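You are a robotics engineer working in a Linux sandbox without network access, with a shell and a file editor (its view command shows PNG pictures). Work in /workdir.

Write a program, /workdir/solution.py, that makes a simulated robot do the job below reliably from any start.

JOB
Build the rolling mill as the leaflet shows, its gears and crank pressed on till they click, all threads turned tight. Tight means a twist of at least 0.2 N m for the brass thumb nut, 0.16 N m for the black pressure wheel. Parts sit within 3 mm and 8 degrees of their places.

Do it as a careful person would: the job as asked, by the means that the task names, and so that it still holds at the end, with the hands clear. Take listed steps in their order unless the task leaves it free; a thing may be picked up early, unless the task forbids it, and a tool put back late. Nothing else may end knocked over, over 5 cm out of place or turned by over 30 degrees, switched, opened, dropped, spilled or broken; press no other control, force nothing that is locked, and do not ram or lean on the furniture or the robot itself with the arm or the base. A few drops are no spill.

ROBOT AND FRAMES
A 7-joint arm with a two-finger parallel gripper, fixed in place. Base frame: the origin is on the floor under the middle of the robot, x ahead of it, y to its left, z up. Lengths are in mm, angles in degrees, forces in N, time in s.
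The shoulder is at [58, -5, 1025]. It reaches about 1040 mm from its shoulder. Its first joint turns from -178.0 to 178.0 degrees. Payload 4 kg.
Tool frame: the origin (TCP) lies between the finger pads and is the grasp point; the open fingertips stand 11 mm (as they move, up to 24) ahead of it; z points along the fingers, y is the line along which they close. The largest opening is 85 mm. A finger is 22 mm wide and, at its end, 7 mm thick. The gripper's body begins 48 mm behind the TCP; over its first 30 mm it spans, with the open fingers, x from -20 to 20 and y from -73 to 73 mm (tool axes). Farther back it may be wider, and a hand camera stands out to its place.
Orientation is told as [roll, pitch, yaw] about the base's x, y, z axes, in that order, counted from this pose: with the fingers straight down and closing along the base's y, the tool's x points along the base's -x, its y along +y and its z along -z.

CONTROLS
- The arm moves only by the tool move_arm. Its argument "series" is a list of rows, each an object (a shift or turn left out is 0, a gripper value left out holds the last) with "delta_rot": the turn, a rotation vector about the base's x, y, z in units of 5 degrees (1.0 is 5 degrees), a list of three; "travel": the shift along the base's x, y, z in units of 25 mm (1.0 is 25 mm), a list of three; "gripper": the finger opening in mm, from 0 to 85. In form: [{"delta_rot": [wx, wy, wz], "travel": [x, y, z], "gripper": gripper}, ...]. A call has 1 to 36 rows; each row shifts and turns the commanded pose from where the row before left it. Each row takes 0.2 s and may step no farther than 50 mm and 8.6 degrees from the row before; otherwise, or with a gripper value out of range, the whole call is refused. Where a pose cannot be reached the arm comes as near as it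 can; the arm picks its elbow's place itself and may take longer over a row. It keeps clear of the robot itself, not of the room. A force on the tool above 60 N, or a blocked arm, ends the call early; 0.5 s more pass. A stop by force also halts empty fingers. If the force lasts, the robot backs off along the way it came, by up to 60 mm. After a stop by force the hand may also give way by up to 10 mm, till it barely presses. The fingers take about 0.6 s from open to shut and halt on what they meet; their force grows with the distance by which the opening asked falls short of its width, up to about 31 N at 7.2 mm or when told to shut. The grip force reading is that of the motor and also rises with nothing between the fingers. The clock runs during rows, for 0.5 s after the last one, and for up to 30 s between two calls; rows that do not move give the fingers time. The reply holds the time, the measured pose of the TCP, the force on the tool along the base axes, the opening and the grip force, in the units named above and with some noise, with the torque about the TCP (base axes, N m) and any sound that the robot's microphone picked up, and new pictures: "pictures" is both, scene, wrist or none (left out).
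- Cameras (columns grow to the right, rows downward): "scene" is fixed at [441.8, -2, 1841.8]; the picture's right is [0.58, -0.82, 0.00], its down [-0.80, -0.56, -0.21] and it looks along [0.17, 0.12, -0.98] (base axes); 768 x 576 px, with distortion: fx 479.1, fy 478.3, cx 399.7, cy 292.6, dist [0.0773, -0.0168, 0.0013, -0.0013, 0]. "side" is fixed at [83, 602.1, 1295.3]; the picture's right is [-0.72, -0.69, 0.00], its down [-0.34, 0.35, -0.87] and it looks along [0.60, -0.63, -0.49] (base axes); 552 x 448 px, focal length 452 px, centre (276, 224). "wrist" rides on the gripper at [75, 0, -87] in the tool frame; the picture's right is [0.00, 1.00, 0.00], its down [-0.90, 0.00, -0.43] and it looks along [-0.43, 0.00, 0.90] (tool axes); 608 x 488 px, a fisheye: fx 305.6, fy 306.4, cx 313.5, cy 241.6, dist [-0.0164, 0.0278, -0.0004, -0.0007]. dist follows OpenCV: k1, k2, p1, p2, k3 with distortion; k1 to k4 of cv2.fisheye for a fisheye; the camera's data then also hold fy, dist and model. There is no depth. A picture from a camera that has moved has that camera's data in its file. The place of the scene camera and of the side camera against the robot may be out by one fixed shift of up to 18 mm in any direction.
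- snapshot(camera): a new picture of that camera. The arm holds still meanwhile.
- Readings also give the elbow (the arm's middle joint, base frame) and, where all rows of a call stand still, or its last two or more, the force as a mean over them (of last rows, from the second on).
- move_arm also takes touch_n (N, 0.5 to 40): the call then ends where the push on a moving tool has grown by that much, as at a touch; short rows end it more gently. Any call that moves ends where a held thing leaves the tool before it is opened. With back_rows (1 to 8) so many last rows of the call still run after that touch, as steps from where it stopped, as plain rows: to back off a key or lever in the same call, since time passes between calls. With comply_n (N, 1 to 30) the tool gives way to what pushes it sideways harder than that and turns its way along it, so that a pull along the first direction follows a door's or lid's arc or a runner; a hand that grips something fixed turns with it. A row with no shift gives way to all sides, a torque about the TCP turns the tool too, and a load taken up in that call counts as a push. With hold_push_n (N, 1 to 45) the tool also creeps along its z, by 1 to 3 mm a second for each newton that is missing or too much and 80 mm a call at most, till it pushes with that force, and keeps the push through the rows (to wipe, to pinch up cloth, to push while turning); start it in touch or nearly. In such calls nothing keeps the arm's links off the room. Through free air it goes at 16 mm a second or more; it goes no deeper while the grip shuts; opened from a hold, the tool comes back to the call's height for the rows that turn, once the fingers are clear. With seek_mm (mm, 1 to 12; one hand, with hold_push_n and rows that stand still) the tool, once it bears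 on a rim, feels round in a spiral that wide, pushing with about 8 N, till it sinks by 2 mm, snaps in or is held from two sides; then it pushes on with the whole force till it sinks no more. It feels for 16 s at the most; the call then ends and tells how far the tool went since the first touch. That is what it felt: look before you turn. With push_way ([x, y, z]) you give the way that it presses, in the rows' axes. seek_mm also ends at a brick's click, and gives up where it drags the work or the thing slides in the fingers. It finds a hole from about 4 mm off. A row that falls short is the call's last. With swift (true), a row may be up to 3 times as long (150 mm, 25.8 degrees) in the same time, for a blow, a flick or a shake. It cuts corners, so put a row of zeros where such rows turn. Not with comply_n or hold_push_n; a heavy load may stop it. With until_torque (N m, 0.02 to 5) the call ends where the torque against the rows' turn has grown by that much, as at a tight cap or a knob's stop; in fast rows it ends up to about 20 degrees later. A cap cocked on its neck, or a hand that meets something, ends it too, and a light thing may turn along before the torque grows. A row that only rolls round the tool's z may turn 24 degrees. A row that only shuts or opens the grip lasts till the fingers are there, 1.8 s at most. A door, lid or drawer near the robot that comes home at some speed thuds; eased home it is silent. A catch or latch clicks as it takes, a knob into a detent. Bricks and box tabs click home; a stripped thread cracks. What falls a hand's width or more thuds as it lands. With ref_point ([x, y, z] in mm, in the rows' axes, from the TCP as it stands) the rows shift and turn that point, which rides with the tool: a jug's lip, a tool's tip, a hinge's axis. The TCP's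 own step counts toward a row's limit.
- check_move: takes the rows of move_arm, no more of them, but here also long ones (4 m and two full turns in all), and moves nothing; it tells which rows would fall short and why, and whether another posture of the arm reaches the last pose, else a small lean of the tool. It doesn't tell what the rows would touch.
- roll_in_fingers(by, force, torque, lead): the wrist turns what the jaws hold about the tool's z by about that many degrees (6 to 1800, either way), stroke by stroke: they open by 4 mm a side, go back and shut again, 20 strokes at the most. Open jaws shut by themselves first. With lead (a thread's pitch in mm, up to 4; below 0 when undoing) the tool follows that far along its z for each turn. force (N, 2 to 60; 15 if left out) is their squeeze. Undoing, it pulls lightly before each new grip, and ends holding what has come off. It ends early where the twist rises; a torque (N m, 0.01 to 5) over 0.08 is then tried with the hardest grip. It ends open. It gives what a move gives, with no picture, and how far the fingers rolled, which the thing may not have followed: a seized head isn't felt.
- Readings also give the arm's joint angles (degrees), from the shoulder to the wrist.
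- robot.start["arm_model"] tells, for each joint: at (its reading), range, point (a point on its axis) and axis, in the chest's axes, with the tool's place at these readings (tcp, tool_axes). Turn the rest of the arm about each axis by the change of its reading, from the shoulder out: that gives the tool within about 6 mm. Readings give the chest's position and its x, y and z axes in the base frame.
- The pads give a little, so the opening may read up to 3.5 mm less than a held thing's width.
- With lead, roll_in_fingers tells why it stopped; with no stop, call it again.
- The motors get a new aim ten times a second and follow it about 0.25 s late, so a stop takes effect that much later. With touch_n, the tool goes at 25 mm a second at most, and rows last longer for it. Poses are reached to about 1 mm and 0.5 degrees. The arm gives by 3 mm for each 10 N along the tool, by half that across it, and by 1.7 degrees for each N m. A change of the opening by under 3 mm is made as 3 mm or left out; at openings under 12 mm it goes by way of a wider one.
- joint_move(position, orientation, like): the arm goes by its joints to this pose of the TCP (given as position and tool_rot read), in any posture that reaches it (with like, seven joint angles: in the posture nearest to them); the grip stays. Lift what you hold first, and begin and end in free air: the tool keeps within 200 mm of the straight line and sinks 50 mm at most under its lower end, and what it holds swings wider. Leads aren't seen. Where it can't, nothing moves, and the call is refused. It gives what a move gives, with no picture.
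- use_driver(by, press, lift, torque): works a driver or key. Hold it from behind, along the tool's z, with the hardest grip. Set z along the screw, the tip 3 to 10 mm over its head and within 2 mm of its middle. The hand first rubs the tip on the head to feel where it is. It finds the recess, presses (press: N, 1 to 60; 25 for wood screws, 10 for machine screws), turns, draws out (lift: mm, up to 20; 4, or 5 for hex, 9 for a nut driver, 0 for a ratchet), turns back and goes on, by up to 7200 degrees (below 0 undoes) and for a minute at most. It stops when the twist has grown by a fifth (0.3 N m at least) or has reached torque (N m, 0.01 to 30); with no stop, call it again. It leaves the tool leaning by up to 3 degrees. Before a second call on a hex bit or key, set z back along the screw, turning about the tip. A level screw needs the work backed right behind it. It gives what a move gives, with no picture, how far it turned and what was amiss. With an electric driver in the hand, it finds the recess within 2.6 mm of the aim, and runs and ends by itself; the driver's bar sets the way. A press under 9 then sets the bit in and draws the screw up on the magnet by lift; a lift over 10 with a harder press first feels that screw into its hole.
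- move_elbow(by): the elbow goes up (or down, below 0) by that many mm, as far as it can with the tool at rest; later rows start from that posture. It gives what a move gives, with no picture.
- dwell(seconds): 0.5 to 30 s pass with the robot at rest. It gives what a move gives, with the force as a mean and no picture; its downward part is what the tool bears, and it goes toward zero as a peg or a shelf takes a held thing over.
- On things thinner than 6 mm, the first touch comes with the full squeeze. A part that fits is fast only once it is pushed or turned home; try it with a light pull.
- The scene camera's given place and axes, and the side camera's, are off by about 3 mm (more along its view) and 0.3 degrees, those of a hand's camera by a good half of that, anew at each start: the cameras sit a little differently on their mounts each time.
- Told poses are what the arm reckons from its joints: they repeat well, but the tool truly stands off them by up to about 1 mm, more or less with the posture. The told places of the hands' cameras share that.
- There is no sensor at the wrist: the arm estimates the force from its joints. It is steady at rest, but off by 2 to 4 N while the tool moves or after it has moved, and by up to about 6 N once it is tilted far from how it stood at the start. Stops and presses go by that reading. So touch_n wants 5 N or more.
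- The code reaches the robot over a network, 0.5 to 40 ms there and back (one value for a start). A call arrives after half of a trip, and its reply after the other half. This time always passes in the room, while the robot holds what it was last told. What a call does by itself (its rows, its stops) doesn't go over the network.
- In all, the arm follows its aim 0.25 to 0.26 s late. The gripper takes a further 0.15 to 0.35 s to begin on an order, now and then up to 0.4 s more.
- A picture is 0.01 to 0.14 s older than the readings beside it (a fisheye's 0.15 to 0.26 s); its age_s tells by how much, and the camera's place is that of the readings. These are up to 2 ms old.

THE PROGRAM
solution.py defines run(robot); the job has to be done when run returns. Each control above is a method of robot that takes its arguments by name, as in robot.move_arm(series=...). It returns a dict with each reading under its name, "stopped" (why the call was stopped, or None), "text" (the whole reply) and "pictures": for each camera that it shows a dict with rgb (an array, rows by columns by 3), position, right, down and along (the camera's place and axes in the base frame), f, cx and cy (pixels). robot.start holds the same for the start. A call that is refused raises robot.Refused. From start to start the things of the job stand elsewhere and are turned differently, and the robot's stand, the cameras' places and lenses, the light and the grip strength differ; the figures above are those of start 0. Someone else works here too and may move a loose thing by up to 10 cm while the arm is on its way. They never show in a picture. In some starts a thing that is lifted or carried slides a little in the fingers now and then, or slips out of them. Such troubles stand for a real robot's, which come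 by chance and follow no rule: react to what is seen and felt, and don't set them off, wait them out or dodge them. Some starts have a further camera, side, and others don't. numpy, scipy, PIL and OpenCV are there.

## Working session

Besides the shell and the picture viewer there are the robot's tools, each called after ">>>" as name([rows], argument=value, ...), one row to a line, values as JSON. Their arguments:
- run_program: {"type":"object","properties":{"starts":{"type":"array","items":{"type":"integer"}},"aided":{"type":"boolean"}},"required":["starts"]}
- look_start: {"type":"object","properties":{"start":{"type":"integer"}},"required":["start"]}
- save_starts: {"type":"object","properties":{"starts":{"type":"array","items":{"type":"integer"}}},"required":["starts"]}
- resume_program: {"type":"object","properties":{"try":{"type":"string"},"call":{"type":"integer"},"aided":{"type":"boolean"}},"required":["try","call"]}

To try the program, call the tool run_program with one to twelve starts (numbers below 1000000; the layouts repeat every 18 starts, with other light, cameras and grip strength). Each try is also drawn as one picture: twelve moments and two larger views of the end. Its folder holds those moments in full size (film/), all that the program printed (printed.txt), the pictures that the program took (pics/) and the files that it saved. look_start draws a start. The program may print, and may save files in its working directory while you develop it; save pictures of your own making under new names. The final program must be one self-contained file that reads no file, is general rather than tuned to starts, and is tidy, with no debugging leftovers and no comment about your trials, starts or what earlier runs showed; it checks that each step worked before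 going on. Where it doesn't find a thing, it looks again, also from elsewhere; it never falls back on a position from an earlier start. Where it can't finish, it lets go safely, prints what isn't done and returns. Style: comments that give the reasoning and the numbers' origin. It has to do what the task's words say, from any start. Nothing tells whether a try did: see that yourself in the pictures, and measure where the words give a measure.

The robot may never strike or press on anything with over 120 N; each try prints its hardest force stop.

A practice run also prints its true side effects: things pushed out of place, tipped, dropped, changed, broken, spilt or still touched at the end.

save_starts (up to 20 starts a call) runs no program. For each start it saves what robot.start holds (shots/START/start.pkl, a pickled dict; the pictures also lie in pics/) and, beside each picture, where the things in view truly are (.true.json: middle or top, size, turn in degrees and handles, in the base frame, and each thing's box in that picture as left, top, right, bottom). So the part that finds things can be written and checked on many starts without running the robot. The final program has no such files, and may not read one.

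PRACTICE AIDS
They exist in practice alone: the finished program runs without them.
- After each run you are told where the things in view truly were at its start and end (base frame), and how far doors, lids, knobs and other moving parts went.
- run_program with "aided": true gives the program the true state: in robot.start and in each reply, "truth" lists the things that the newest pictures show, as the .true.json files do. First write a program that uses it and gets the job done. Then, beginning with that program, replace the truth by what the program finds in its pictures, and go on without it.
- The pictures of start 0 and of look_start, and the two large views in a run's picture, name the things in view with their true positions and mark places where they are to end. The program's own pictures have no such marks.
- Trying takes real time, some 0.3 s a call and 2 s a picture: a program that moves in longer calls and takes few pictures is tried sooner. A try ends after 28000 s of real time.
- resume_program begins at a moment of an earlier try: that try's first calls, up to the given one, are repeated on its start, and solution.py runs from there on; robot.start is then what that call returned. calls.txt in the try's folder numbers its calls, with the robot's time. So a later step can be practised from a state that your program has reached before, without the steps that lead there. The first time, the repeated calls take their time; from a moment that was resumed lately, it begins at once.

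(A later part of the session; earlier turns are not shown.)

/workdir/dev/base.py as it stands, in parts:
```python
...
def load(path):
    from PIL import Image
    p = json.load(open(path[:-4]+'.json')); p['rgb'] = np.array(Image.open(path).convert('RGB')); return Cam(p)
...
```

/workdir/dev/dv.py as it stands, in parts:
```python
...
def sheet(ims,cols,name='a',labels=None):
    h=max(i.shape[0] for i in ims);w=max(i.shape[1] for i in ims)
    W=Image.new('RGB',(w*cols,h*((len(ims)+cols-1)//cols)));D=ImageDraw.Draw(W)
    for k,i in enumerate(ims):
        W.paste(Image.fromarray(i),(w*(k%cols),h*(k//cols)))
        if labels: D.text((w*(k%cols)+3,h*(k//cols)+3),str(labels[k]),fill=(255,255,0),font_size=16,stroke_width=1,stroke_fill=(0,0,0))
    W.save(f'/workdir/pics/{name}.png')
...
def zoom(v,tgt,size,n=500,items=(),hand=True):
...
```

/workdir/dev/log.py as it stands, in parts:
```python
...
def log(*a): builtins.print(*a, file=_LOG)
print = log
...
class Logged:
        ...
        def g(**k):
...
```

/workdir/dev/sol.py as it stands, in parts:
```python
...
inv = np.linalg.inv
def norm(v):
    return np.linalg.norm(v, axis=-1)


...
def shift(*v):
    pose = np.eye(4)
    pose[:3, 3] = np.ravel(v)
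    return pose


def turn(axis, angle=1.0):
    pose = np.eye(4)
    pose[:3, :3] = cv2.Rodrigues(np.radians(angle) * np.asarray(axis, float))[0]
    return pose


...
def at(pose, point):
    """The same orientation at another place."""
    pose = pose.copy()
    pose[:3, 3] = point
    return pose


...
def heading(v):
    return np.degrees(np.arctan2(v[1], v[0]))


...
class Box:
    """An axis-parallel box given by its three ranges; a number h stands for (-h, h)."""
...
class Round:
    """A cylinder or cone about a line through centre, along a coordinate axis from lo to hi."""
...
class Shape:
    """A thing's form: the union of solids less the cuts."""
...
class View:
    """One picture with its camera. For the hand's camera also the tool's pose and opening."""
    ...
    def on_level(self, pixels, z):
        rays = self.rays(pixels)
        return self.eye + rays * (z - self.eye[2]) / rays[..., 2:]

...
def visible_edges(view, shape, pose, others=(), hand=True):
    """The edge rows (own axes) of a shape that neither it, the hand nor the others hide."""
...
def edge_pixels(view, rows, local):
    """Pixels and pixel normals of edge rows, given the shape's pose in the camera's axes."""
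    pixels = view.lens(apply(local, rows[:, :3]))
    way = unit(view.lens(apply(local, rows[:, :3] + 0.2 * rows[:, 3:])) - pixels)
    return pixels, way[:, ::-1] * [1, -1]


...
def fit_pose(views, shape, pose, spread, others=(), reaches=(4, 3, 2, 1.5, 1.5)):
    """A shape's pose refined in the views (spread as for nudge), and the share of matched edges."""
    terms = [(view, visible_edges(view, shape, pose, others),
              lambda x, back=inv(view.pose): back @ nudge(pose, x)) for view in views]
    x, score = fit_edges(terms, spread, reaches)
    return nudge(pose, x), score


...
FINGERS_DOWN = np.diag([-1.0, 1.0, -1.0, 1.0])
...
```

```bash
cd /workdir; cat dev/build.sh dev/log.py dev/dv.py dev/dims.py dev/e4.py
```

```text
#!/bin/bash
# build.sh [extra files]: src -> dev/sol.py ; solution.py = src + extras
cd /workdir; cat src/*.py > dev/sol.py; cat src/*.py > solution.py
for f in "$@"; do cat dev/$f >> solution.py; done

# ======== dev logging ========
import pickle, time, sys, builtins, traceback, os
np.set_printoptions(precision=2, suppress=True, linewidth=170)
cv2.setNumThreads(1)
_LOG = open('log.txt', 'w', buffering=1)
def log(*a): builtins.print(*a, file=_LOG)
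print = log
_STD = ('t','position','tool_rot','wrist_force','torque','opening','gripper_force','joint angles','elbow','chest position','chest axes',"joints allow a turn about the tool's z of",'mean force')
class Logged:
    def __init__(s, r): s.r = r; s.start = r.start; s.Refused = r.Refused; s.n = 0; s.t0 = time.time()
    def __getattr__(s, name):
        f = getattr(s.r, name)
        def g(**k):
            r = f(**k); s.n += 1
            a = {x: (len(y) if x == 'series' else np.round(y, 2).tolist() if not isinstance(y, (str,bool)) else y) for x, y in k.items()}
            if 'series' in k and 'gripper' in k['series'][0]: a['g'] = round(k['series'][0]['gripper'], 1)
            a = ' '.join(f'{x}={y}' for x, y in a.items()).replace('series=', 'n')
            if 'position' in r:
                ex = ' | '.join(l for l in r['text'].split('\n') if l.split(':')[0] not in _STD)
                log(f"  #{s.n} t{r['t']:.0f} {name[:4]} {a} p{r['position']} F{np.round(r.get('mean force', r['wrist_force']),1).tolist()} T{r['torque']} o{r['opening']} g{r['gripper_force']} j{np.round(r['joint angles']).astype(int)[2:].tolist()}".replace(', ', ' '), ex)
            elif name != 'snapshot': log(f'  #{s.n} {name}', r['text'][:300])
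            return r
        return g
os.makedirs('v', exist_ok=True)
_VN = [0]
_vinit = View.__init__
def _vi(self, picture, tool=None, opening=None):
    _vinit(self, picture, tool, opening); _VN[0] += 1; self.n = _VN[0]
    p = dict(picture); p['rgb'] = cv2.imencode('.png', self.rgb)[1]
    pickle.dump((p, tool, opening), open(f'v/{self.n}.pkl', 'wb')); log(f'  view {self.n}')
View.__init__ = _vi
import pickle,glob
from sol import *
from PIL import Image, ImageDraw
from scipy.spatial import cKDTree
np.set_printoptions(precision=2, suppress=True, linewidth=170)
CAMT=np.eye(4);CAMT[:3,:3]=np.array([[0,1,0],unit([-.9031,0,-.4296]),unit([-.4296,0,.9031])]).T;CAMT[:3,3]=[75,0,-87]
def sheet(ims,cols,name='a',labels=None):
    h=max(i.shape[0] for i in ims);w=max(i.shape[1] for i in ims)
    W=Image.new('RGB',(w*cols,h*((len(ims)+cols-1)//cols)));D=ImageDraw.Draw(W)
    for k,i in enumerate(ims):
        W.paste(Image.fromarray(i),(w*(k%cols),h*(k//cols)))
        if labels: D.text((w*(k%cols)+3,h*(k//cols)+3),str(labels[k]),fill=(255,255,0),font_size=16,stroke_width=1,stroke_fill=(0,0,0))
    W.save(f'/workdir/pics/{name}.png')
def oldviews(d):
    out={}
    for k,p in pickle.load(open(f'/workdir/runs/{d}/views.pkl','rb')).items():
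        v=View(p)
        if v.fisheye: v.tool=v.told@inv(CAMT); v.opening=p['tool'][2] if 'tool' in p else 85.
        out[k]=v
    return out
def zoom(v,tgt,size,n=500,items=(),hand=True):
    d=np.asarray(tgt,float)-v.eye; L=norm(d); d/=L
    r=np.cross(d,Z)
    if norm(r)<0.2: r=-v.pose[:3,0]; r=r-d*(r@d)
    r=unit(r); dn=np.cross(d,r); g=(np.arange(n)-(n-1)/2)*size/n
    m=v.project(tgt+g[None,:,None]*r+g[:,None,None]*dn).astype(np.float32)
    im=cv2.remap(v.rgb,m,None,cv2.INTER_CUBIC)
    im=(255*np.clip(im*(235/np.percentile(im,99.5))/255,0,1)**0.7).astype(np.uint8)
    for k,(sh,po) in enumerate(items):
        q=apply(po,visible_edges(v,sh,po,[o for j,o in enumerate(items) if j!=k],hand)[:,:3])-v.eye
        for p in np.c_[q@r,q@dn]/(q@d)[:,None]*L*n/size+(n-1)/2:
            cv2.circle(im,tuple(int(round(c*16)) for c in p),14,[(255,0,0),(0,0,255),(255,0,255),(0,255,255)][k%4],-1,cv2.LINE_AA,4)
    return im
def fit_dims(views,build,dims,poses,spread,fixed=(),mount=None,iters=(3,2,1.5,1.5),hand=True,others=()):
    """views: list of (view, instance index). fits dims + poses (+ camera mount)"""
    dims=dict(dims);names=[k for k in dims if k not in fixed];free=np.flatnonzero(spread);poses=list(poses)
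    N=len(names)+len(free)*len(poses)+(6 if mount is not None else 0)
    for reach in iters:
        sh=build(**dims);per=[build(**{**dims,k:dims[k]+.02}) for k in names];J=[];r=[];w=[]
        for v,i in views:
            if mount is not None: v.pose=v.told@nudge(np.eye(4),mount)
            po=poses[i];rows=visible_edges(v,sh,po,others,hand=hand);L=inv(v.pose)@po
            if len(rows)<8: continue
            px,nn=edge_pixels(v,rows,L);m,ww=nearest_edges(v,px,nn,reach);j=np.zeros((len(m),N));eye=apply(inv(po),v.eye)
            for k,s in enumerate(per):
                R2=np.vstack([s.edges]+[e for q in s.solids for e in q.outline(eye,s.step)])
                idx=cKDTree(R2*[1,1,1,5,5,5]).query(rows*[1,1,1,5,5,5])[1];d=R2[idx,:3]-rows[:,:3];d-=rows[:,3:]*(d*rows[:,3:]).sum(1)[:,None]
                d[norm(d)>.07]=0
                j[:,k]=((v.lens(apply(L,rows[:,:3]+d))-px)*nn).sum(1)/.02
            for k,f in enumerate(free):
                j[:,len(names)+i*len(free)+k]=((v.lens(apply(inv(v.pose)@nudge(po,np.eye(6)[f]*.01),rows[:,:3]))-px)*nn).sum(1)/.01
            if mount is not None:
                for f in range(6): j[:,N-6+f]=((v.lens(apply(inv(v.told@nudge(np.eye(4),mount+np.eye(6)[f]*.01))@po,rows[:,:3]))-px)*nn).sum(1)/.01
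            J.append(j);r.append(m);w.append(ww)
        J=np.vstack(J);r=np.hstack(r);w=np.hstack(w);s=np.zeros(N)
        for _ in range(6):
            W=w/(1+((r-J@s)/(.35*reach))**2);H=J.T@(W[:,None]*J)+np.eye(N)*.5;s=np.linalg.solve(H,J.T@(W*r))
        for k,nm in enumerate(names): dims[nm]+=s[k]
        for i in range(len(poses)):
            x=np.zeros(6);x[free]=s[len(names)+i*len(free):][:len(free)];poses[i]=nudge(poses[i],x)
        if mount is not None: mount=mount+s[-6:]
    sd=np.sqrt(np.diag(inv(H)))
    print(', '.join(f'{k}={dims[k]:.2f}'+(f'(±{sd[i]:.1f})' if sd[i]>.15 else '') for i,k in enumerate(names)),'| score %.2f'%np.mean(w*(np.abs(r-J@s)<1)),'rms %.2f'%np.sqrt(np.average((r-J@s)**2,weights=W)))
    for p in poses: print('  pose',p[:3,3],'yaw %.2f'%heading(p[:3,0]),p[:3,2])
    if mount is not None: print('  mount',mount)
    return dims,poses,mount
def rundir(r,s=None): return sorted(glob.glob(f'/workdir/runs/{r:03d}_start{"*" if s is None else s}')+glob.glob(f'/workdir/runs/{r:03d}_start{"*" if s is None else s}_*'))[0]
def view(d,n,mount=None):
    import os
    p,tool,op=pickle.load(open(f'{d}/v/{n}.pkl','rb'));p['rgb']=cv2.imdecode(p['rgb'],1);v=View(p,tool,op);v.n=n
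    if mount is None and os.path.exists(f'{d}/mount.npy'): mount=np.load(f'{d}/mount.npy')
    if mount is not None and v.fisheye: v.pose=v.told@mount
    return v
def defaults(f):
    import inspect
    return {k:float(p.default) for k,p in inspect.signature(f).parameters.items()}
from dv import *
def frame(bu=65.8,bv=62,bh=12,ui=31.4,uo=52.6,vo=43.7,vs=14.9,vl=11.4,li=33.8,lo=50.2,top=109.5,sill=30.7,pu=23.7,pi=38.4,po=51.5,ph=58,du=42,dv=35,dr=3.2,dh=122.6,sr=3.9,sh=134,gu=12,gv=45,gr=2.3,gh=69.5):
    S=[Box(bu,bv,(0,bh))];C=[]
    for s in (-1,1):
        S+=[Box((s*ui,s*uo),vo,(bh,top)),Box(pu,(s*pi,s*po),(bh,ph))]
        C+=[Box((s*li,s*lo),vs,(sill,top)),Box((s*ui,s*uo),vl,(sill,top))]
        S+=[Round(Z,top,dh-1.5,dr,centre=(s*du,-s*dv,0)),Round(Z,dh-1.5,dh,dr,dr-.7,centre=(s*du,-s*dv,0)),Round(Z,top,sh-1,sr,centre=(s*du,s*dv,0)),Round(Z,sh-1,sh,sr,sr-.6,centre=(s*du,s*dv,0))]
        for t in (-1,1): S+=[Round(Z,ph,gh-1,gr,centre=(t*gu,s*gv,0)),Round(Z,gh-1,gh,gr,gr-.6,centre=(t*gu,s*gv,0))]
    return Shape(S,C,step=2)
def low(t=7,l=14,h=16,r=7): return Shape([Box(t,l,(0,h))],[Round(X,-t,t,r,centre=(0,0,h))],1)
def up(t=7,l=14,h=16,r=7): return Shape([Box(t,l,(0,h))],[Round(X,-t,t,r)],1)
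def sp(t=7,l=14,h=32,r=7): return Shape([Box(t,l,(0,h))],[Round(X,-t,t,r),Round(X,-t,t,r,centre=(0,0,h))],1)
def longr(R=16,b=29,a=52,r1=6,x1=56,r2=5,x2=70,r3=4,x3=87): return Shape([Round(X,-b,b,R),Round(X,-a,-b,r1),Round(X,b,x1,r1),Round(X,x1,x2,r2),Round(X,x2,x3,r3)],step=1)
def shortr(R=16,b=29,a=52,r1=6,x1=56,r2=5,x2=72): return Shape([Round(X,-b,b,R),Round(X,-a,-b,r1),Round(X,b,x1,r1),Round(X,x1,x2,r2)],step=1)
def tab(a=22,b=22,h=10,r=3.3,g=12,o=0): return Shape([Box(a,(o-b,o+b),(0,h))],[Round(Z,0,h,r,centre=(s*g,0,0)) for s in (-1,1)],1)
def plate(a=52,b=44,h=8,r1=4,r2=4.6,r3=4,du=42,dv=35,wu=42,br=12,bh=18,pr=3,ph=32): return Shape([Box(a,b,(0,h)),Round(Z,h,bh,br),Round(Z,bh,ph,pr)],[Round(Z,0,h,r,centre=(s*u,s*v,0)) for s in (-1,1) for r,u,v in ((r1,du,-dv),(r2,du,dv),(r3,wu,0))],1)
def nut(R=12,h=14,r=4.2): return Shape([Round(Z,0,h,R)],[Round(Z,0,h,r)],1)
def wheel(sr=4,sh=11,nr=7,nh=22,gr=17,gh=30,kr=12.5,kh=44): return Shape([Round(Z,0,sh,sr),Round(Z,sh,nh,nr),Round(Z,nh,gh,gr),Round(Z,gh,kh,kr)],step=1)
def tee(R=22,h=8,r=7,H=40,br=3.5,bl=24,bh=34): return Shape([Round(Z,0,h,R),Round(Z,h,H,r),Round(X,-bl,bl,br,centre=(0,0,bh))],step=1)
def crank(R=9.5,h=13,r=4.5,w=5,t=5,l=41,L=36,hr=7,hr2=6,hh=42): return Shape([Round(Z,0,h,R),Box((0,l),w,(0,t)),Round(Z,t,t+8,hr2,hr,centre=(L,0,0)),Round(Z,t+8,hh-6,hr,centre=(L,0,0)),Round(Z,hh-6,hh,hr,hr2,centre=(L,0,0))],[Round(Z,0,h,r)],1)
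def gear(R=17,t=6,r=5.5): return Shape([Round(X,-t,t,R)],[Round(X,-t,t,r)],1)
def wood(a=52,b=17,h=18,r=4.5,g=30): return Shape([Box(a,b,(0,h))],[Round(Z,2,h,r,centre=(s*g,0,0)) for s in (-1,1)],1.5)
def search(vs,sh,c,yaws,rng=8,st=4,pre=np.eye(4)):
    best=[]
    for y in yaws:
        p=shift(c)@turn(Z,y)@pre;rows=[visible_edges(v,sh,p)[::2] for v in vs]
        for dx in np.arange(-rng,rng+1,st):
            for dy in np.arange(-rng,rng+1,st):
                q=shift(dx,dy,0)@p
                best.append((sum(nearest_edges(v,*edge_pixels(v,r,inv(v.pose)@q),3)[1].mean() for v,r in zip(vs,rows) if len(r)),q))
    best.sort(key=lambda b:-b[0])
    return max((fit_pose(vs,sh,q,[5,5,.01,0,0,5],reaches=(6,4,3,2)) for _,q in best[:8]),key=lambda r:r[1])[0]
def run(robot):
    robot=Logged(robot); a=Arm(robot)
    def travel(p,h=960):
        up=at(a.aim,[*a.aim[:2,3],max(h,a.aim[2,3])]); over=at(p,[*p[:2,3],max(h,p[2,3])])
        return a.move(up,*a.sweep(up,over),p,rest=2)
    def peek(name,t,lean,spin,dist,off=15):
        for k in range(10):
            p=a.stance(t,lean+5*k,spin); p=p@shift(-np.array([75,0,-87])-dist*np.array([-np.sin(np.radians(off)),0,np.cos(np.radians(off))]))
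            if a.strain(p)<3 and a.strain(at(p,[*p[:2,3],960]))<9: break
        else: log('no',name); return
        log(name,lean+5*k,spin,np.round(a.posture(p))); travel(p); a.look()
    p=a.stance([450,50,1100])
    a.read(robot.joint_move(position=p[:3,3].tolist(),orientation=Rotation.from_matrix((p@FINGERS_DOWN)[:3,:3]).as_euler('xyz',degrees=True).tolist(),like=[5,15,0,85,0,80,0])); a.lose_aim()
    if robot.start['position'][1]<0:
        for l,s in ((50,0),(70,0)): peek('F',[584,54,810],l,s,210)
        for n,t in (('T',[714,-243,765]),('plate',[656,-106,750]),('wood',[603,-253,755]),('crank',[498,-29,760]),('nut',[432,-194,750]),('tab',[426,56,750])):
            for l,s in ((65,0),): peek(n,t,l,s,260 if n=='plate' else 220,25)
    else:
        for l,s in ((50,0),): peek('F',[684,162,810],l,s,210)
        for n,t in (('wheel',[718,-109,760]),('gears',[562,-23,765])):
            for l,s in ((65,0),): peek(n,t,l,s,200,25)
```

View /workdir/start0/pics/000_scene.png

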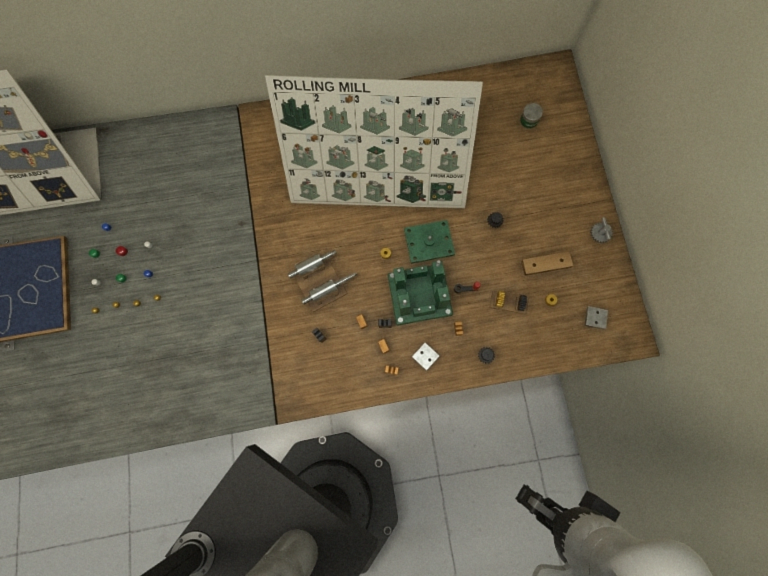

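```bash
cd /workdir; ls pics shots shots/0 shots/0/pics
```

```text
pics:
a.png
all0.png
all1.png
all2.png
l1.png
l2.png
l3.png

shots:
0
1
10
1008
1009
1010
1011
1012
11
12
13
14
15
16
17
18
2
27
3
34
36
4
45
5
52
54
6
7
8
9

shots/0:
pics
start.pkl

shots/0/pics:
000_scene.json
000_scene.png
000_side.json
000_side.png
000_wrist.json
000_wrist.png
```

View /workdir/pics/l3.png

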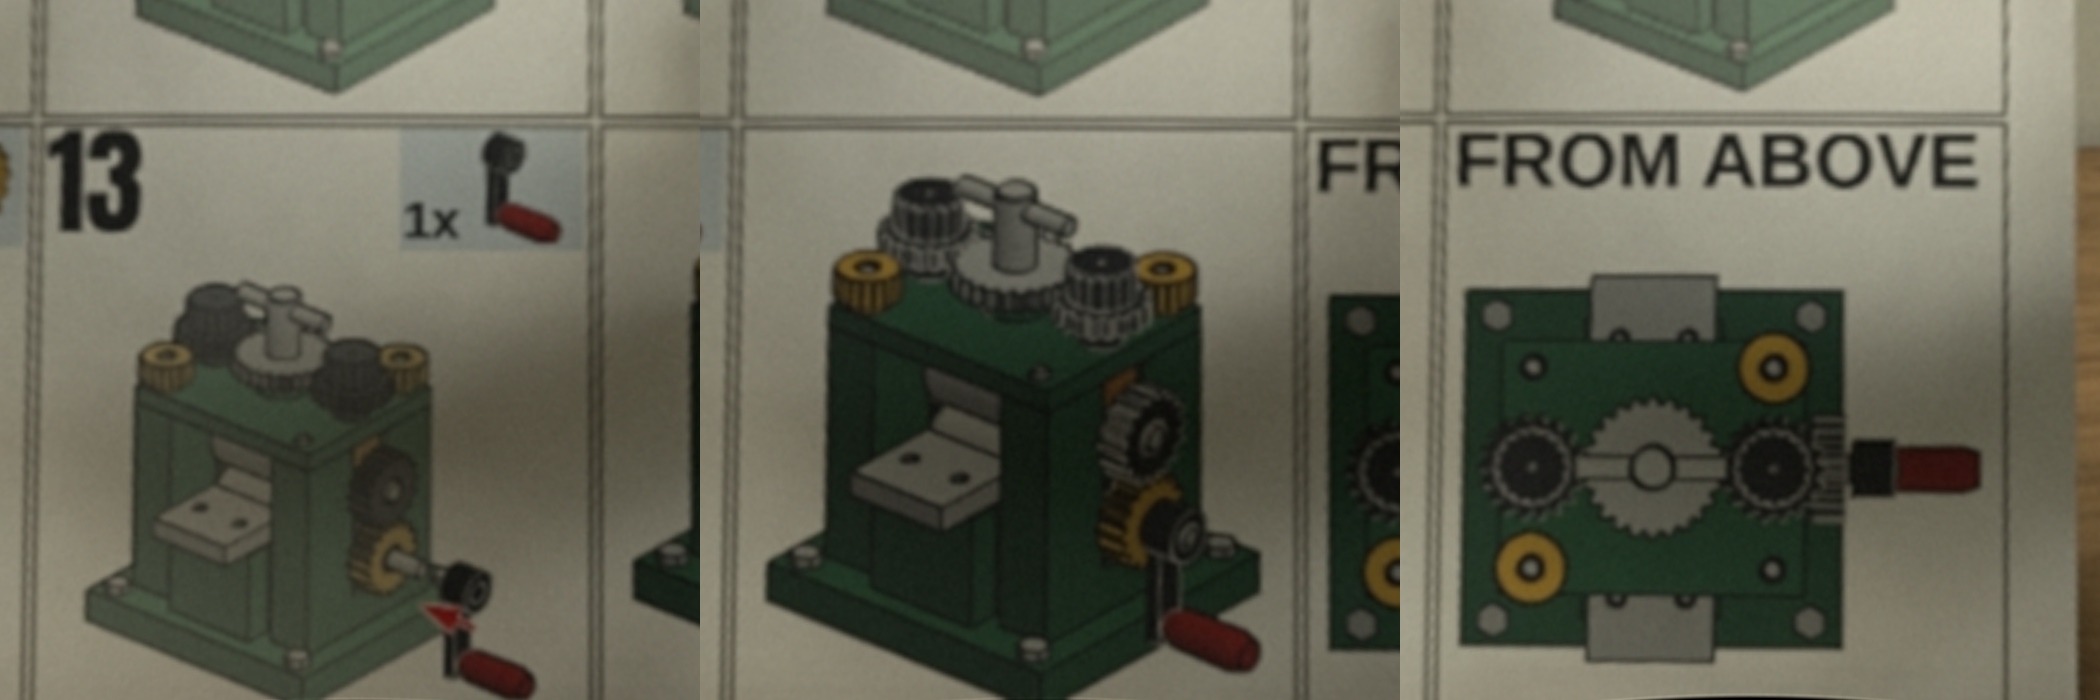

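View /workdir/pics/all0.png

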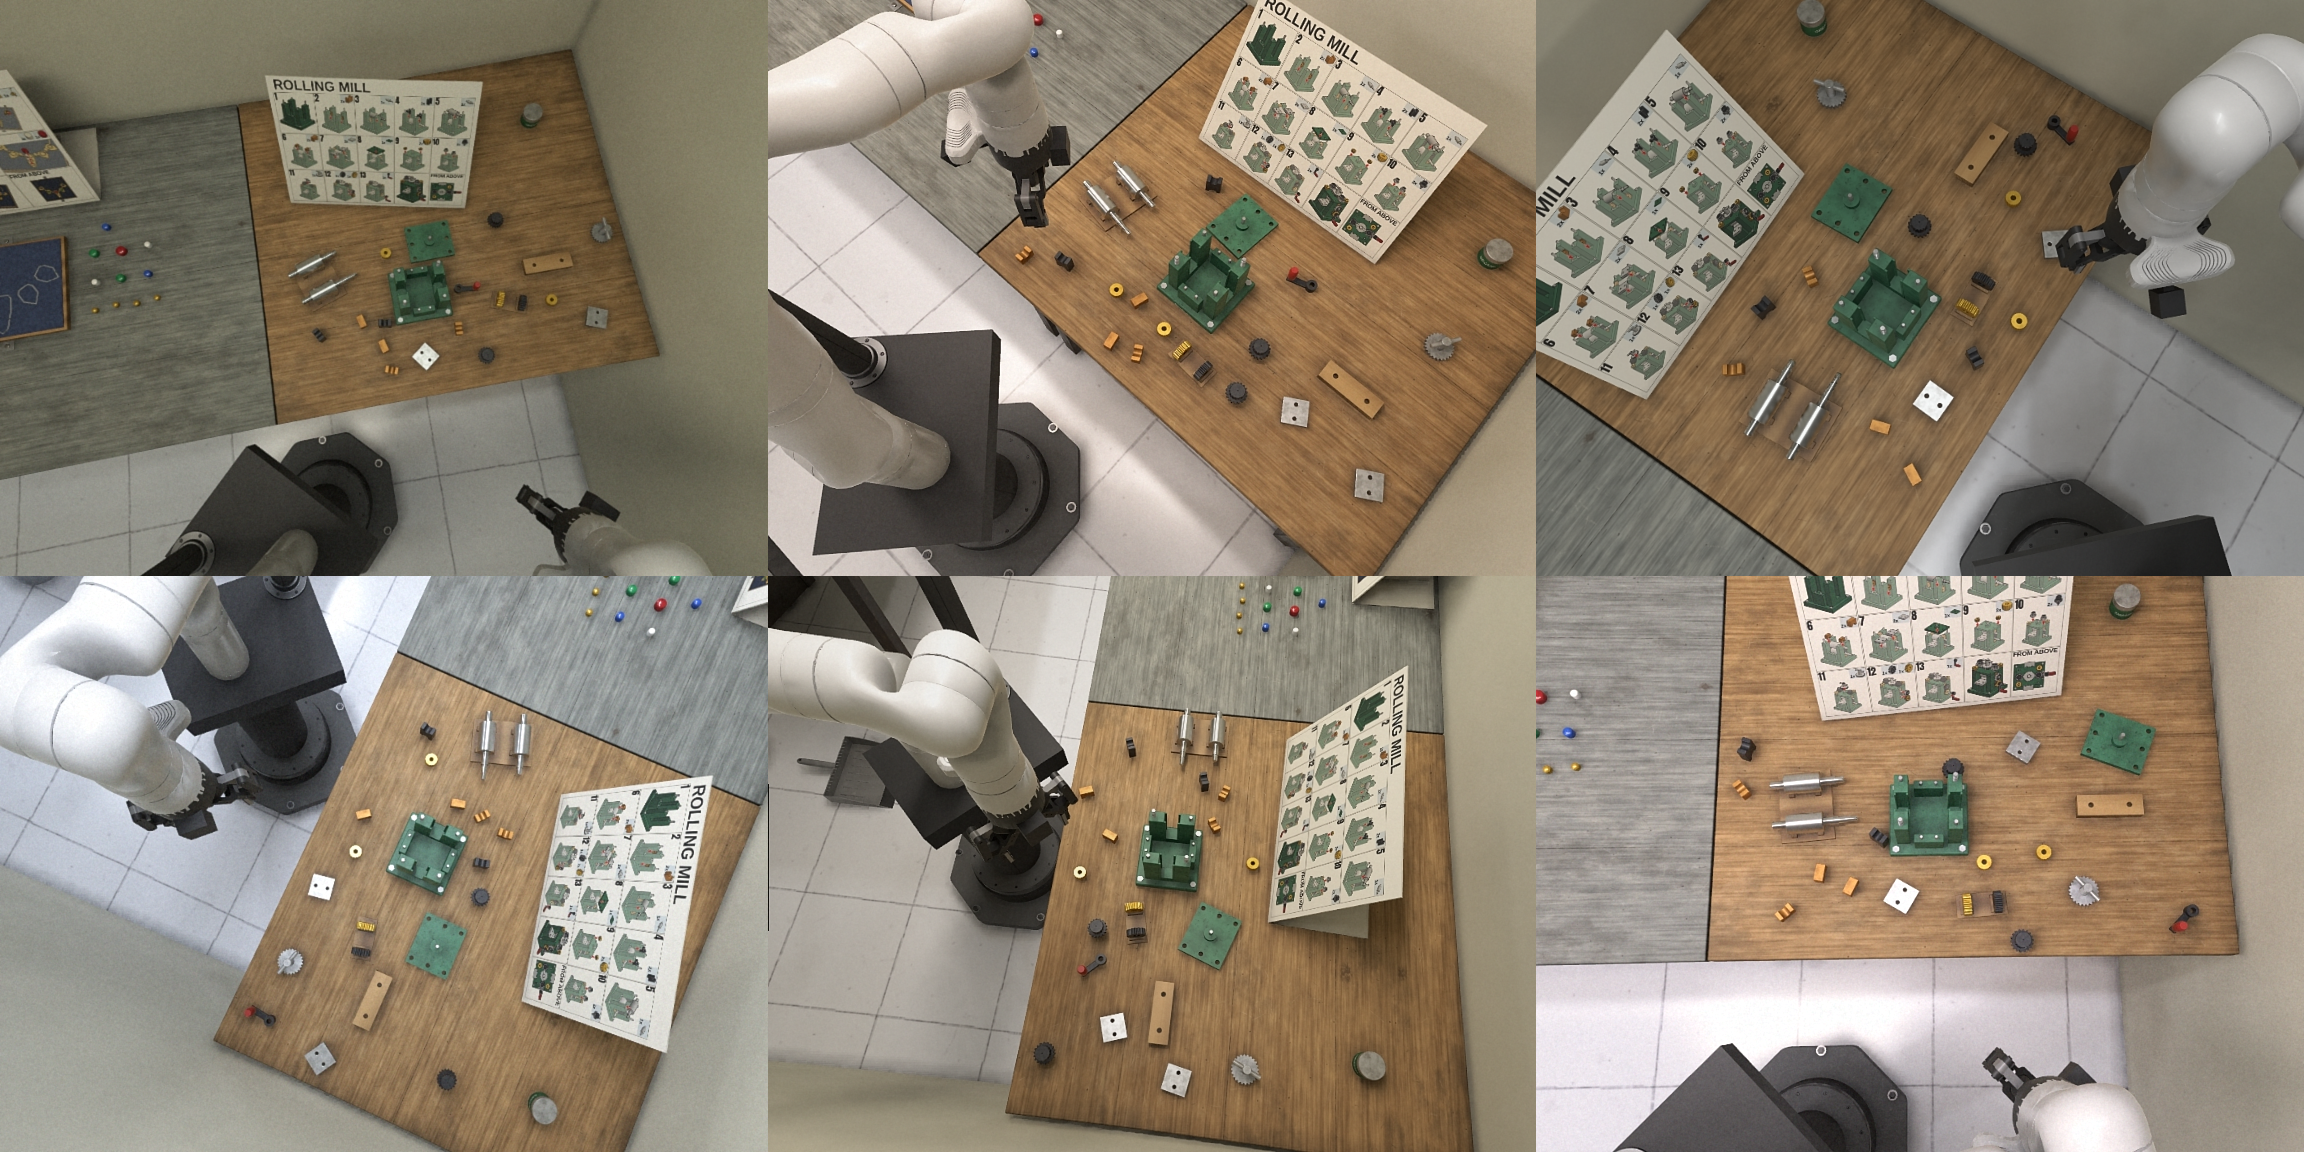

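```bash
cd /workdir/dev; ./build.sh; cat > t.py <<'E'
from dv import *
for s in list(range(19))+[27,34,36,1008,1009]:
    d=pickle.load(open(f'../shots/{s}/start.pkl','rb'))
    v=View(d['pictures']['wrist']);P=shift(d['position']);P[:3,:3]=Rotation.from_euler('xyz',d['tool_rot'],degrees=True).as_matrix();P=P@FINGERS_DOWN
    print(s,d['position'],d['tool_rot'],np.round(d['joint angles']),d['chest position'][2],list(d['pictures']),np.round(d['pictures']['scene']['position']),(inv(P)@v.told)[:3,3])
print(d['arm_model']); print({k:v for k,v in d['pictures']['wrist'].items() if k!='rgb'})
E
python t.py
```

```text
0 [428.8, -286.2, 1062.5] [-0.1, 0.0, 0.1] [ -24.   22.   21.   77.   -8.   82. -135.] 1024.8 ['scene', 'wrist', 'side'] [ 442.   -2. 1842.] [ 75.1   -0.82 -87.1 ]
1 [303.8, 307.2, 1059.5] [0.0, 0.0, 0.1] [ 51.  12.  -0.  91.   0.  78. 129.] 1024.9 ['scene', 'wrist', 'side'] [ 450. -131. 1828.] [ 74.2   -0.17 -87.4 ]
2 [483.8, 3.9, 1051.1] [0.0, -0.1, 0.0] [-42.  31. -70.  85.  29.  84. 152.] 1024.8 ['scene', 'wrist', 'side'] [ 287.  258. 1794.] [ 74.15   0.   -87.03]
3 [458.6, -35.8, 1117.2] [0.0, -0.1, 0.0] [  49.   32.   94.   82.  -32.   99. -140.] 1024.9 ['scene', 'wrist', 'side'] [ 675.  139. 1836.] [ 74.15  -0.1  -87.23]
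4 [458.7, 34.7, 1068.4] [0.0, 0.0, 0.0] [-44.  37. -89.  87.  37.  92. 137.] 1024.7 ['scene', 'wrist', 'side'] [ 809.    1. 1785.] [ 74.6  -0.5 -86.8]
5 [443.9, -135.1, 1048.5] [0.0, -0.1, 0.1] [  14.   16.   45.   91.  -12.   77. -148.] 1024.8 ['scene', 'wrist', 'side'] [ 442.   18. 1842.] [ 75.15  -0.37 -87.23]
6 [198.5, 319.1, 1132.6] [-0.1, 0.1, 0.0] [ 66.   5.  -1.  86.   0.  90. 114.] 1024.9 ['scene', 'wrist', 'side'] [ 436.  -20. 1818.] [ 75.65   0.25 -87.17]
7 [12.0, -375.3, 1085.8] [0.1, 0.1, 0.1] [-96.   9.   2.  89.  -0.  82. -82.] 1024.9 ['scene', 'wrist', 'side'] [ 336. -317. 1814.] [ 74.65  -0.52 -87.07]
8 [206.4, 313.7, 1125.2] [-0.1, 0.0, -0.1] [ 64.   4.  -1.  87.   0.  88. 115.] 1024.7 ['scene', 'wrist', 'side'] [ 396. -120. 1802.] [ 74.6    0.22 -87.2 ]
9 [357.7, 289.5, 1038.9] [-0.1, 0.0, 0.0] [ 38.  16.  -8.  90.   2.  75. 134.] 1024.9 ['scene', 'wrist', 'side'] [ 487. -242. 1761.] [ 75.     0.35 -87.2 ]
10 [420.7, 206.0, 1127.1] [0.1, -0.1, 0.0] [ 12.  16. -25.  75.   6.  91. 144.] 1024.8 ['scene', 'wrist', 'side'] [ 648.  -13. 1808.] [ 74.35   0.65 -87.33]
11 [459.8, 290.2, 1073.1] [0.2, 0.1, 0.0] [ 30.  26. -10.  68.   4.  86. 141.] 1024.8 ['scene', 'wrist', 'side'] [ 507.  -15. 1865.] [ 74.75   0.6  -87.17]
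12 [451.4, -87.6, 1131.0] [0.0, 0.0, 0.0] [  14.   13.   36.   78.   -7.   91. -159.] 1024.8 ['scene', 'wrist', 'side'] [ 572.  143. 1832.] [ 75.3   0.4 -87.2]
13 [238.0, 387.9, 1070.8] [0.0, 0.0, 0.0] [ 64.  16.  -2.  83.   1.  81. 114.] 1024.8 ['scene', 'wrist', 'side'] [ 159.    1. 2139.] [ 74.3   0.3 -87.1]
14 [453.1, -5.0, 1082.2] [0.0, -0.1, 0.1] [-51.  34. -88.  86.  34.  92. 146.] 1024.7 ['scene', 'wrist', 'side'] [ 242.  182. 1784.] [ 75.15   0.53 -87.13]
15 [496.8, 72.4, 1056.7] [0.0, -0.1, 0.0] [-30.  32. -67.  81.  30.  86. 144.] 1024.8 ['scene', 'wrist', 'side'] [ 176.  263. 1803.] [ 75.45   0.5  -87.33]
16 [434.5, 150.6, 1081.7] [0.1, 0.0, -0.1] [-16.  20. -54.  84.  16.  84. 142.] 1024.8 ['scene', 'wrist', 'side'] [ 407.  -51. 1858.] [ 74.4   -0.08 -87.1 ]
17 [275.6, 256.3, 1118.2] [0.0, 0.0, 0.1] [ 49.   3.  -1.  90.   0.  87. 130.] 1024.7 ['scene', 'wrist', 'side'] [ 496.   42. 1858.] [ 74.7   -0.57 -87.  ]
18 [407.3, -212.9, 1141.3] [0.1, -0.1, 0.1] [ -17.   13.   20.   75.   -4.   93. -144.] 1024.9 ['scene', 'wrist', 'side'] [ 197.  170. 2104.] [ 74.95  -0.62 -87.03]
27 [395.1, 237.3, 1145.2] [0.0, 0.0, 0.1] [ 27.  14. -10.  73.   2.  94. 143.] 1025.0 ['scene', 'wrist', 'side'] [ 444.  -23. 1796.] [ 74.3   -0.37 -87.4 ]
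34 [262.1, 270.9, 1130.4] [0.0, 0.0, -0.2] [ 53.   3.  -0.  88.   0.  89. 127.] 1024.9 ['scene', 'wrist', 'side'] [ 408.  402. 1816.] [ 75.5    0.14 -87.1 ]
36 [266.4, 364.8, 1097.4] [0.0, 0.1, 0.1] [ 62.  14.   2.  80.  -0.  86. 120.] 1024.7 ['scene', 'wrist', 'side'] [ 408.   32. 1889.] [ 75.25  -0.67 -86.87]
1008 [431.5, 253.2, 1074.2] [0.0, 0.0, 0.1] [ 23.  20. -16.  78.   6.  83. 141.] 1024.8 ['scene', 'wrist', 'side'] [ 630. -376. 1783.] [ 75.6   -0.37 -87.1 ]
1009 [135.1, 351.2, 1137.2] [0.0, 0.0, 0.0] [ 77.   6.  -1.  83.   0.  91. 102.] 1024.7 ['scene', 'wrist', 'side'] [ 428.   82. 1882.] [ 75.9  -0.1 -87.1]
{'at': [76.96, 6.11, -0.86, 83.23, 0.08, 90.65, 102.2], 'range': [[-175.0, 175.0], [-126.0, 126.0], [-175.0, 175.0], [2.0, 145.0], [-175.0, 175.0], [-117.0, 117.0], [-175.0, 175.0]], 'point': [[60.0, 0.0, -128.4], [65.2, -1.2, 0.0], [76.5, 19.2, 209.2], [75.3, 42.3, 418.4], [113.1, 247.4, 420.8], [135.3, 351.0, 422.0], [135.1, 351.0, 254.6]], 'axis': [[0.0, 0.0, 1.0], [-0.9742, 0.2257, 0.0], [-0.024, -0.1037, -0.9943], [-0.9775, 0.2111, 0.0016], [-0.2111, -0.9774, -0.0116], [-0.9775, 0.2111, 0.0002], [0.0002, -0.0002, 1.0]], 'slides': [False, False, False, False, False, False, False], 'tcp': [135.1, 351.1, 112.5], 'tool_axes': [[-1.0, -0.0002, 0.0002], [-0.0002, 1.0, 0.0002], [-0.0002, 0.0002, -1.0]]}
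{'position': array([  59.2,  351.1, 1224.3]), 'right': array([ 0.,  1., -0.]), 'down': array([ 0.9 , -0.  ,  0.43]), 'along': array([ 0.43, -0.  , -0.9 ]), 'f': 305.6, 'cx': 313.5, 'cy': 241.6, 'fy': 306.4, 'dist': array([-0.02,  0.03, -0.  , -0.  ]), 'model': 'fisheye', 'age_s': 0.234}
```

```bash
cd /workdir; cat > src/25_parts.py <<'E'


# ---------------------------------------------------------------- the kit
# Sizes are measured in the hand camera's pictures. The mill's axes: x runs along the rollers
# toward the crank, y from the front to the back, z up from the table top.

SIDES = (-1, 1)
SLOT, STUD, PEG = 42.0, 35.0, 45.0      # the slots' x, the studs' y, the table pegs' y
SILL, PEDESTAL, TOP = 33.0, 60.0, 111.5


def frame_shape():
    solids, cuts = [Box(65.6, 61.6, (0, 15.5))], []
    for s in SIDES:
        column = (s * 31.4, s * 52.6)
        solids += [Box(column, 43.6, (15.5, TOP)), Box(23.7, (s * 38.4, s * 51.6), (15.5, PEDESTAL)),
                   Round(Z, TOP, 124, 3.1, centre=(s * SLOT, -s * STUD, 0)),
                   Round(Z, TOP, 136, 3.75, centre=(s * SLOT, s * STUD, 0))]
        solids += [Round(Z, PEDESTAL, 71, 2.3, centre=(t * 12, s * PEG, 0)) for t in SIDES]
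        cuts += [Box((s * 33.9, s * 50.2), 15, (SILL, TOP)), Box(column, 11.35, (SILL, TOP))]
    return Shape(solids, cuts, step=2)


def block_shape(height, *notches):
    return Shape([Box(7.4, 14.15, (0, height))],
                 [Round(X, -7.4, 7.4, 7.1, centre=(0, 0, z)) for z in notches])


def roller_shape(*more):
    return Shape([Round(X, -29.3, 29.3, 16.9), Round(X, -53.5, -29.3, 6.8), Round(X, 29.3, 55, 6.8),
                  Round(X, 55, 67.7, 5.2), *more])


FRAME = frame_shape()
GEAR = Shape([Round(X, -6.2, 6.2, 17.3)], [Round(X, -6.2, 6.2, 5.3)])
SHAPES = {
    "lower bearing": block_shape(19, 19),
    "spacer": block_shape(34.5, 0, 34.5),
    "upper bearing": block_shape(19, 0),
    "long roller": roller_shape(Round(X, 67.7, 84.5, 3.8)),
    "short roller": roller_shape(),
    "table": Shape([Box(22, 21.8, (0, 9.5))], [Round(Z, 0, 9.5, 3.3, centre=(s * 12, 0, 0)) for s in SIDES]),
    "plate": Shape([Box(53, 44, (0, 8.5)), Round(Z, 8.5, 18.2, 13), Round(Z, 18.2, 36, 3.1)],
                   [Round(Z, 0, 8.5, 4.1, centre=(s * SLOT, t * STUD, 0)) for s in SIDES for t in (-1, 0, 1)]),
    "nut": Shape([Round(Z, 0, 15.5, 12.1)], [Round(Z, 0, 15.5, 4.15)]),
    "wheel": Shape([Round(Z, 0, 11.6, 3.7), Round(Z, 11.6, 22, 7.8), Round(Z, 22, 30, 18.5),
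                    Round(Z, 30, 44, 13.1)]),
    "centre gear": Shape([Round(Z, 0, 7.5, 24.5), Round(Z, 7.5, 38, 8),
                          Round(X, -26, 26, 3.4, centre=(0, 0, 31))]),
    "black gear": GEAR,
    "brass gear": GEAR,
    "crank": Shape([Round(Z, 0, 14.5, 9.9), Box((0, 46), 6, (0, 4)),
                    Round(Z, 4, 43.5, 7.4, centre=(39, 0, 0))], [Round(Z, 0, 14.5, 4.6)]),
    "wooden block": Shape([Box(55, 18, (0, 16))], [Round(Z, 3, 16, 4.2, centre=(s * 32, 0, 0)) for s in SIDES]),
}
E
cd dev; ./build.sh; cat > t.py <<'E'
from dv import *
import time
def edge_maps(v):
    gx,gy=(cv2.Sobel(v.image,cv2.CV_32F,*d)/8 for d in ((1,0),(0,1)))
    m=np.array([norm(gx*np.cos(t)+gy*np.sin(t)) for t in np.arange(8)*np.pi/8])
    m=np.clip((m-np.roll(m,4,0)-0.012)/0.04,0,1).astype(np.float32)
    return np.array([cv2.GaussianBlur(cv2.dilate(k,np.ones((3,3))),(0,0),0.7) for k in m])
ims=[]
for s in list(range(19))+[27,34,36,45,52,54,1008,1009,1010,1011,1012]:
    d=pickle.load(open(f'../shots/{s}/start.pkl','rb'));t0=time.time()
    v=View(d['pictures']['scene']);M=edge_maps(v)
    L=np.log(v.image)*2; green=(L[...,1]-np.maximum(L[...,0]+0.1,L[...,2]))>0.08
    green=cv2.morphologyEx(green.astype(np.uint8),cv2.MORPH_CLOSE,np.ones((3,3)))
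    n,lab,st,cen=cv2.connectedComponentsWithStats(green);res=[]
    for k in np.argsort(-st[1:,4])[:3]+1:
        c=v.on_level(cen[k],790)-50*Z;c_=[]
        for yaw in range(0,180,10):
            p=shift(c)@turn(Z,yaw);rows=visible_edges(v,FRAME,p)[::4];px,nn=edge_pixels(v,rows,inv(v.pose)@p)
            if len(rows)<20: continue
            b=np.round(np.arctan2(nn[:,1],nn[:,0])*8/np.pi).astype(int)%8;g=np.arange(-8,9);px=np.round(px).astype(int)
            sc=M[b[:,None,None],np.clip(px[:,1,None,None]+g[:,None],0,575),np.clip(px[:,0,None,None]+g,0,767)].mean(0)
            i,j=np.unravel_index(sc.argmax(),sc.shape);c_.append((sc.max(),at(p,v.on_level(cen[k]+[g[j],g[i]],790)-50*Z)))
        c_.sort(key=lambda a:-a[0])
        if c_: res.append(max((fit_pose([v],FRAME,p,[10,10,10,0,0,5],reaches=(3,2,1.5)) for _,p in c_[:4]),key=lambda r:r[1])+(st[k,4]*(norm(c-v.eye)/v.f[0])**2,))
    b=max(res,key=lambda r:r[1]);print(s,b[0][:3,3],'%.1f'%heading(b[0][:3,0]),[(round(r[1],2),int(r[2])) for r in res],'%.1fs'%(time.time()-t0))
    ims.append(zoom(v,b[0][:3,3]+50*Z,260,250,[(FRAME,b[0])]))
sheet(ims,8)
E
python t.py
```

```text
0 [658.37  95.28 749.76] 135.5 [(0.61, 15104), (0.21, 8760), (0.28, 3983)] 1.2s
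1 [702.08 787.89 723.92] 67.5 [(0.25, 23647), (0.28, 3631), (0.28, 1034)] 1.1s
2 [547.23 285.96 752.23] 135.1 [(0.71, 16454), (0.13, 9158), (0.3, 2432)] 1.2s
3 [578.83 231.28 756.78] 135.1 [(0.74, 14346), (0.15, 9239), (0.27, 4277)] 1.2s
4 [510.67 240.76 748.54] 135.2 [(0.77, 14992), (0.24, 8457), (0.26, 2726)] 1.2s
5 [652.61 241.58 749.74] 135.1 [(0.7, 15944), (0.13, 9904), (0.28, 4247)] 1.2s
6 [541.46 264.27 745.24] 134.9 [(0.71, 15907), (0.16, 9135), (0.22, 4303)] 1.2s
7 [ 206.25 -531.71  759.86] 0.0 [(0.71, 15808), (0.22, 9267), (0.28, 5165)] 1.2s
8 [540.58 271.79 754.19] 135.1 [(0.72, 16318), (0.11, 9213), (0.26, 3903)] 1.2s
9 [621.47 129.66 750.88] 135.0 [(0.78, 16252), (0.12, 8593), (0.26, 3731)] 1.1s
10 [509.13 312.69 751.45] 135.3 [(0.81, 15993), (0.15, 9057), (0.23, 3969)] 1.2s
11 [619.56 269.84 754.04] 135.1 [(0.72, 16088), (0.16, 9265), (0.26, 4176)] 1.2s
12 [582.51  53.84 759.89] 90.6 [(0.69, 15587), (0.15, 9855), (0.28, 4497)] 1.3s
13 [549.01 215.33 754.59] 135.3 [(0.64, 15456), (0.15, 8589), (0.36, 3127)] 1.2s
14 [545.11 199.73 753.23] 135.0 [(0.7, 16224), (0.16, 9350), (0.29, 4993)] 1.2s
15 [440.06 376.94 753.56] 134.9 [(0.66, 15696), (0.24, 8841), (0.31, 4677)] 1.2s
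16 [679.86 159.89 746.56] 90.0 [(0.72, 16213), (0.15, 9229), (0.24, 3380)] 1.2s
17 [652.91 242.15 766.19] 134.8 [(0.67, 15862), (0.2, 9433), (0.31, 4469)] 1.2s
18 [649.47 103.4  747.35] 134.9 [(0.69, 16549), (0.17, 8696), (0.27, 3731)] 1.2s
27 [610.26 129.86 758.87] 134.8 [(0.65, 16262), (0.13, 9239), (0.26, 5240)] 1.2s
34 [677.49 150.68 750.47] 89.9 [(0.71, 16906), (0.14, 8713), (0.36, 5131)] 1.1s
36 [655.71  99.77 751.24] 135.1 [(0.66, 15577), (0.2, 9201), (0.25, 3883)] 1.2s
45 [617.46 132.97 754.33] 135.3 [(0.59, 14996), (0.14, 8943), (0.28, 4400)] 1.3s
52 [684.1  157.36 754.88] 90.1 [(0.68, 15982), (0.14, 9485), (0.28, 5044)] 1.3s
54 [820.7  674.08 736.45] 62.2 [(0.22, 23876), (0.24, 3203), (0.23, 927)] 1.2s
1008 [804.67 677.47 733.01] 51.4 [(0.21, 23516), (0.25, 3103), (0.22, 887)] 1.2s
1009 [550.78 266.93 761.8 ] 134.7 [(0.65, 15541), (0.22, 9219), (0.26, 2950)] 1.3s
1010 [548.46 273.94 760.94] 134.7 [(0.72, 17426), (0.11, 9079), (0.32, 3367)] 1.3s
1011 [579.   243.69 750.53] 135.0 [(0.71, 13502), (0.16, 8172), (0.27, 3379)] 1.3s
1012 [509.69 240.98 753.15] 135.2 [(0.67, 16221), (0.14, 8794), (0.27, 5151)] 1.3s
```

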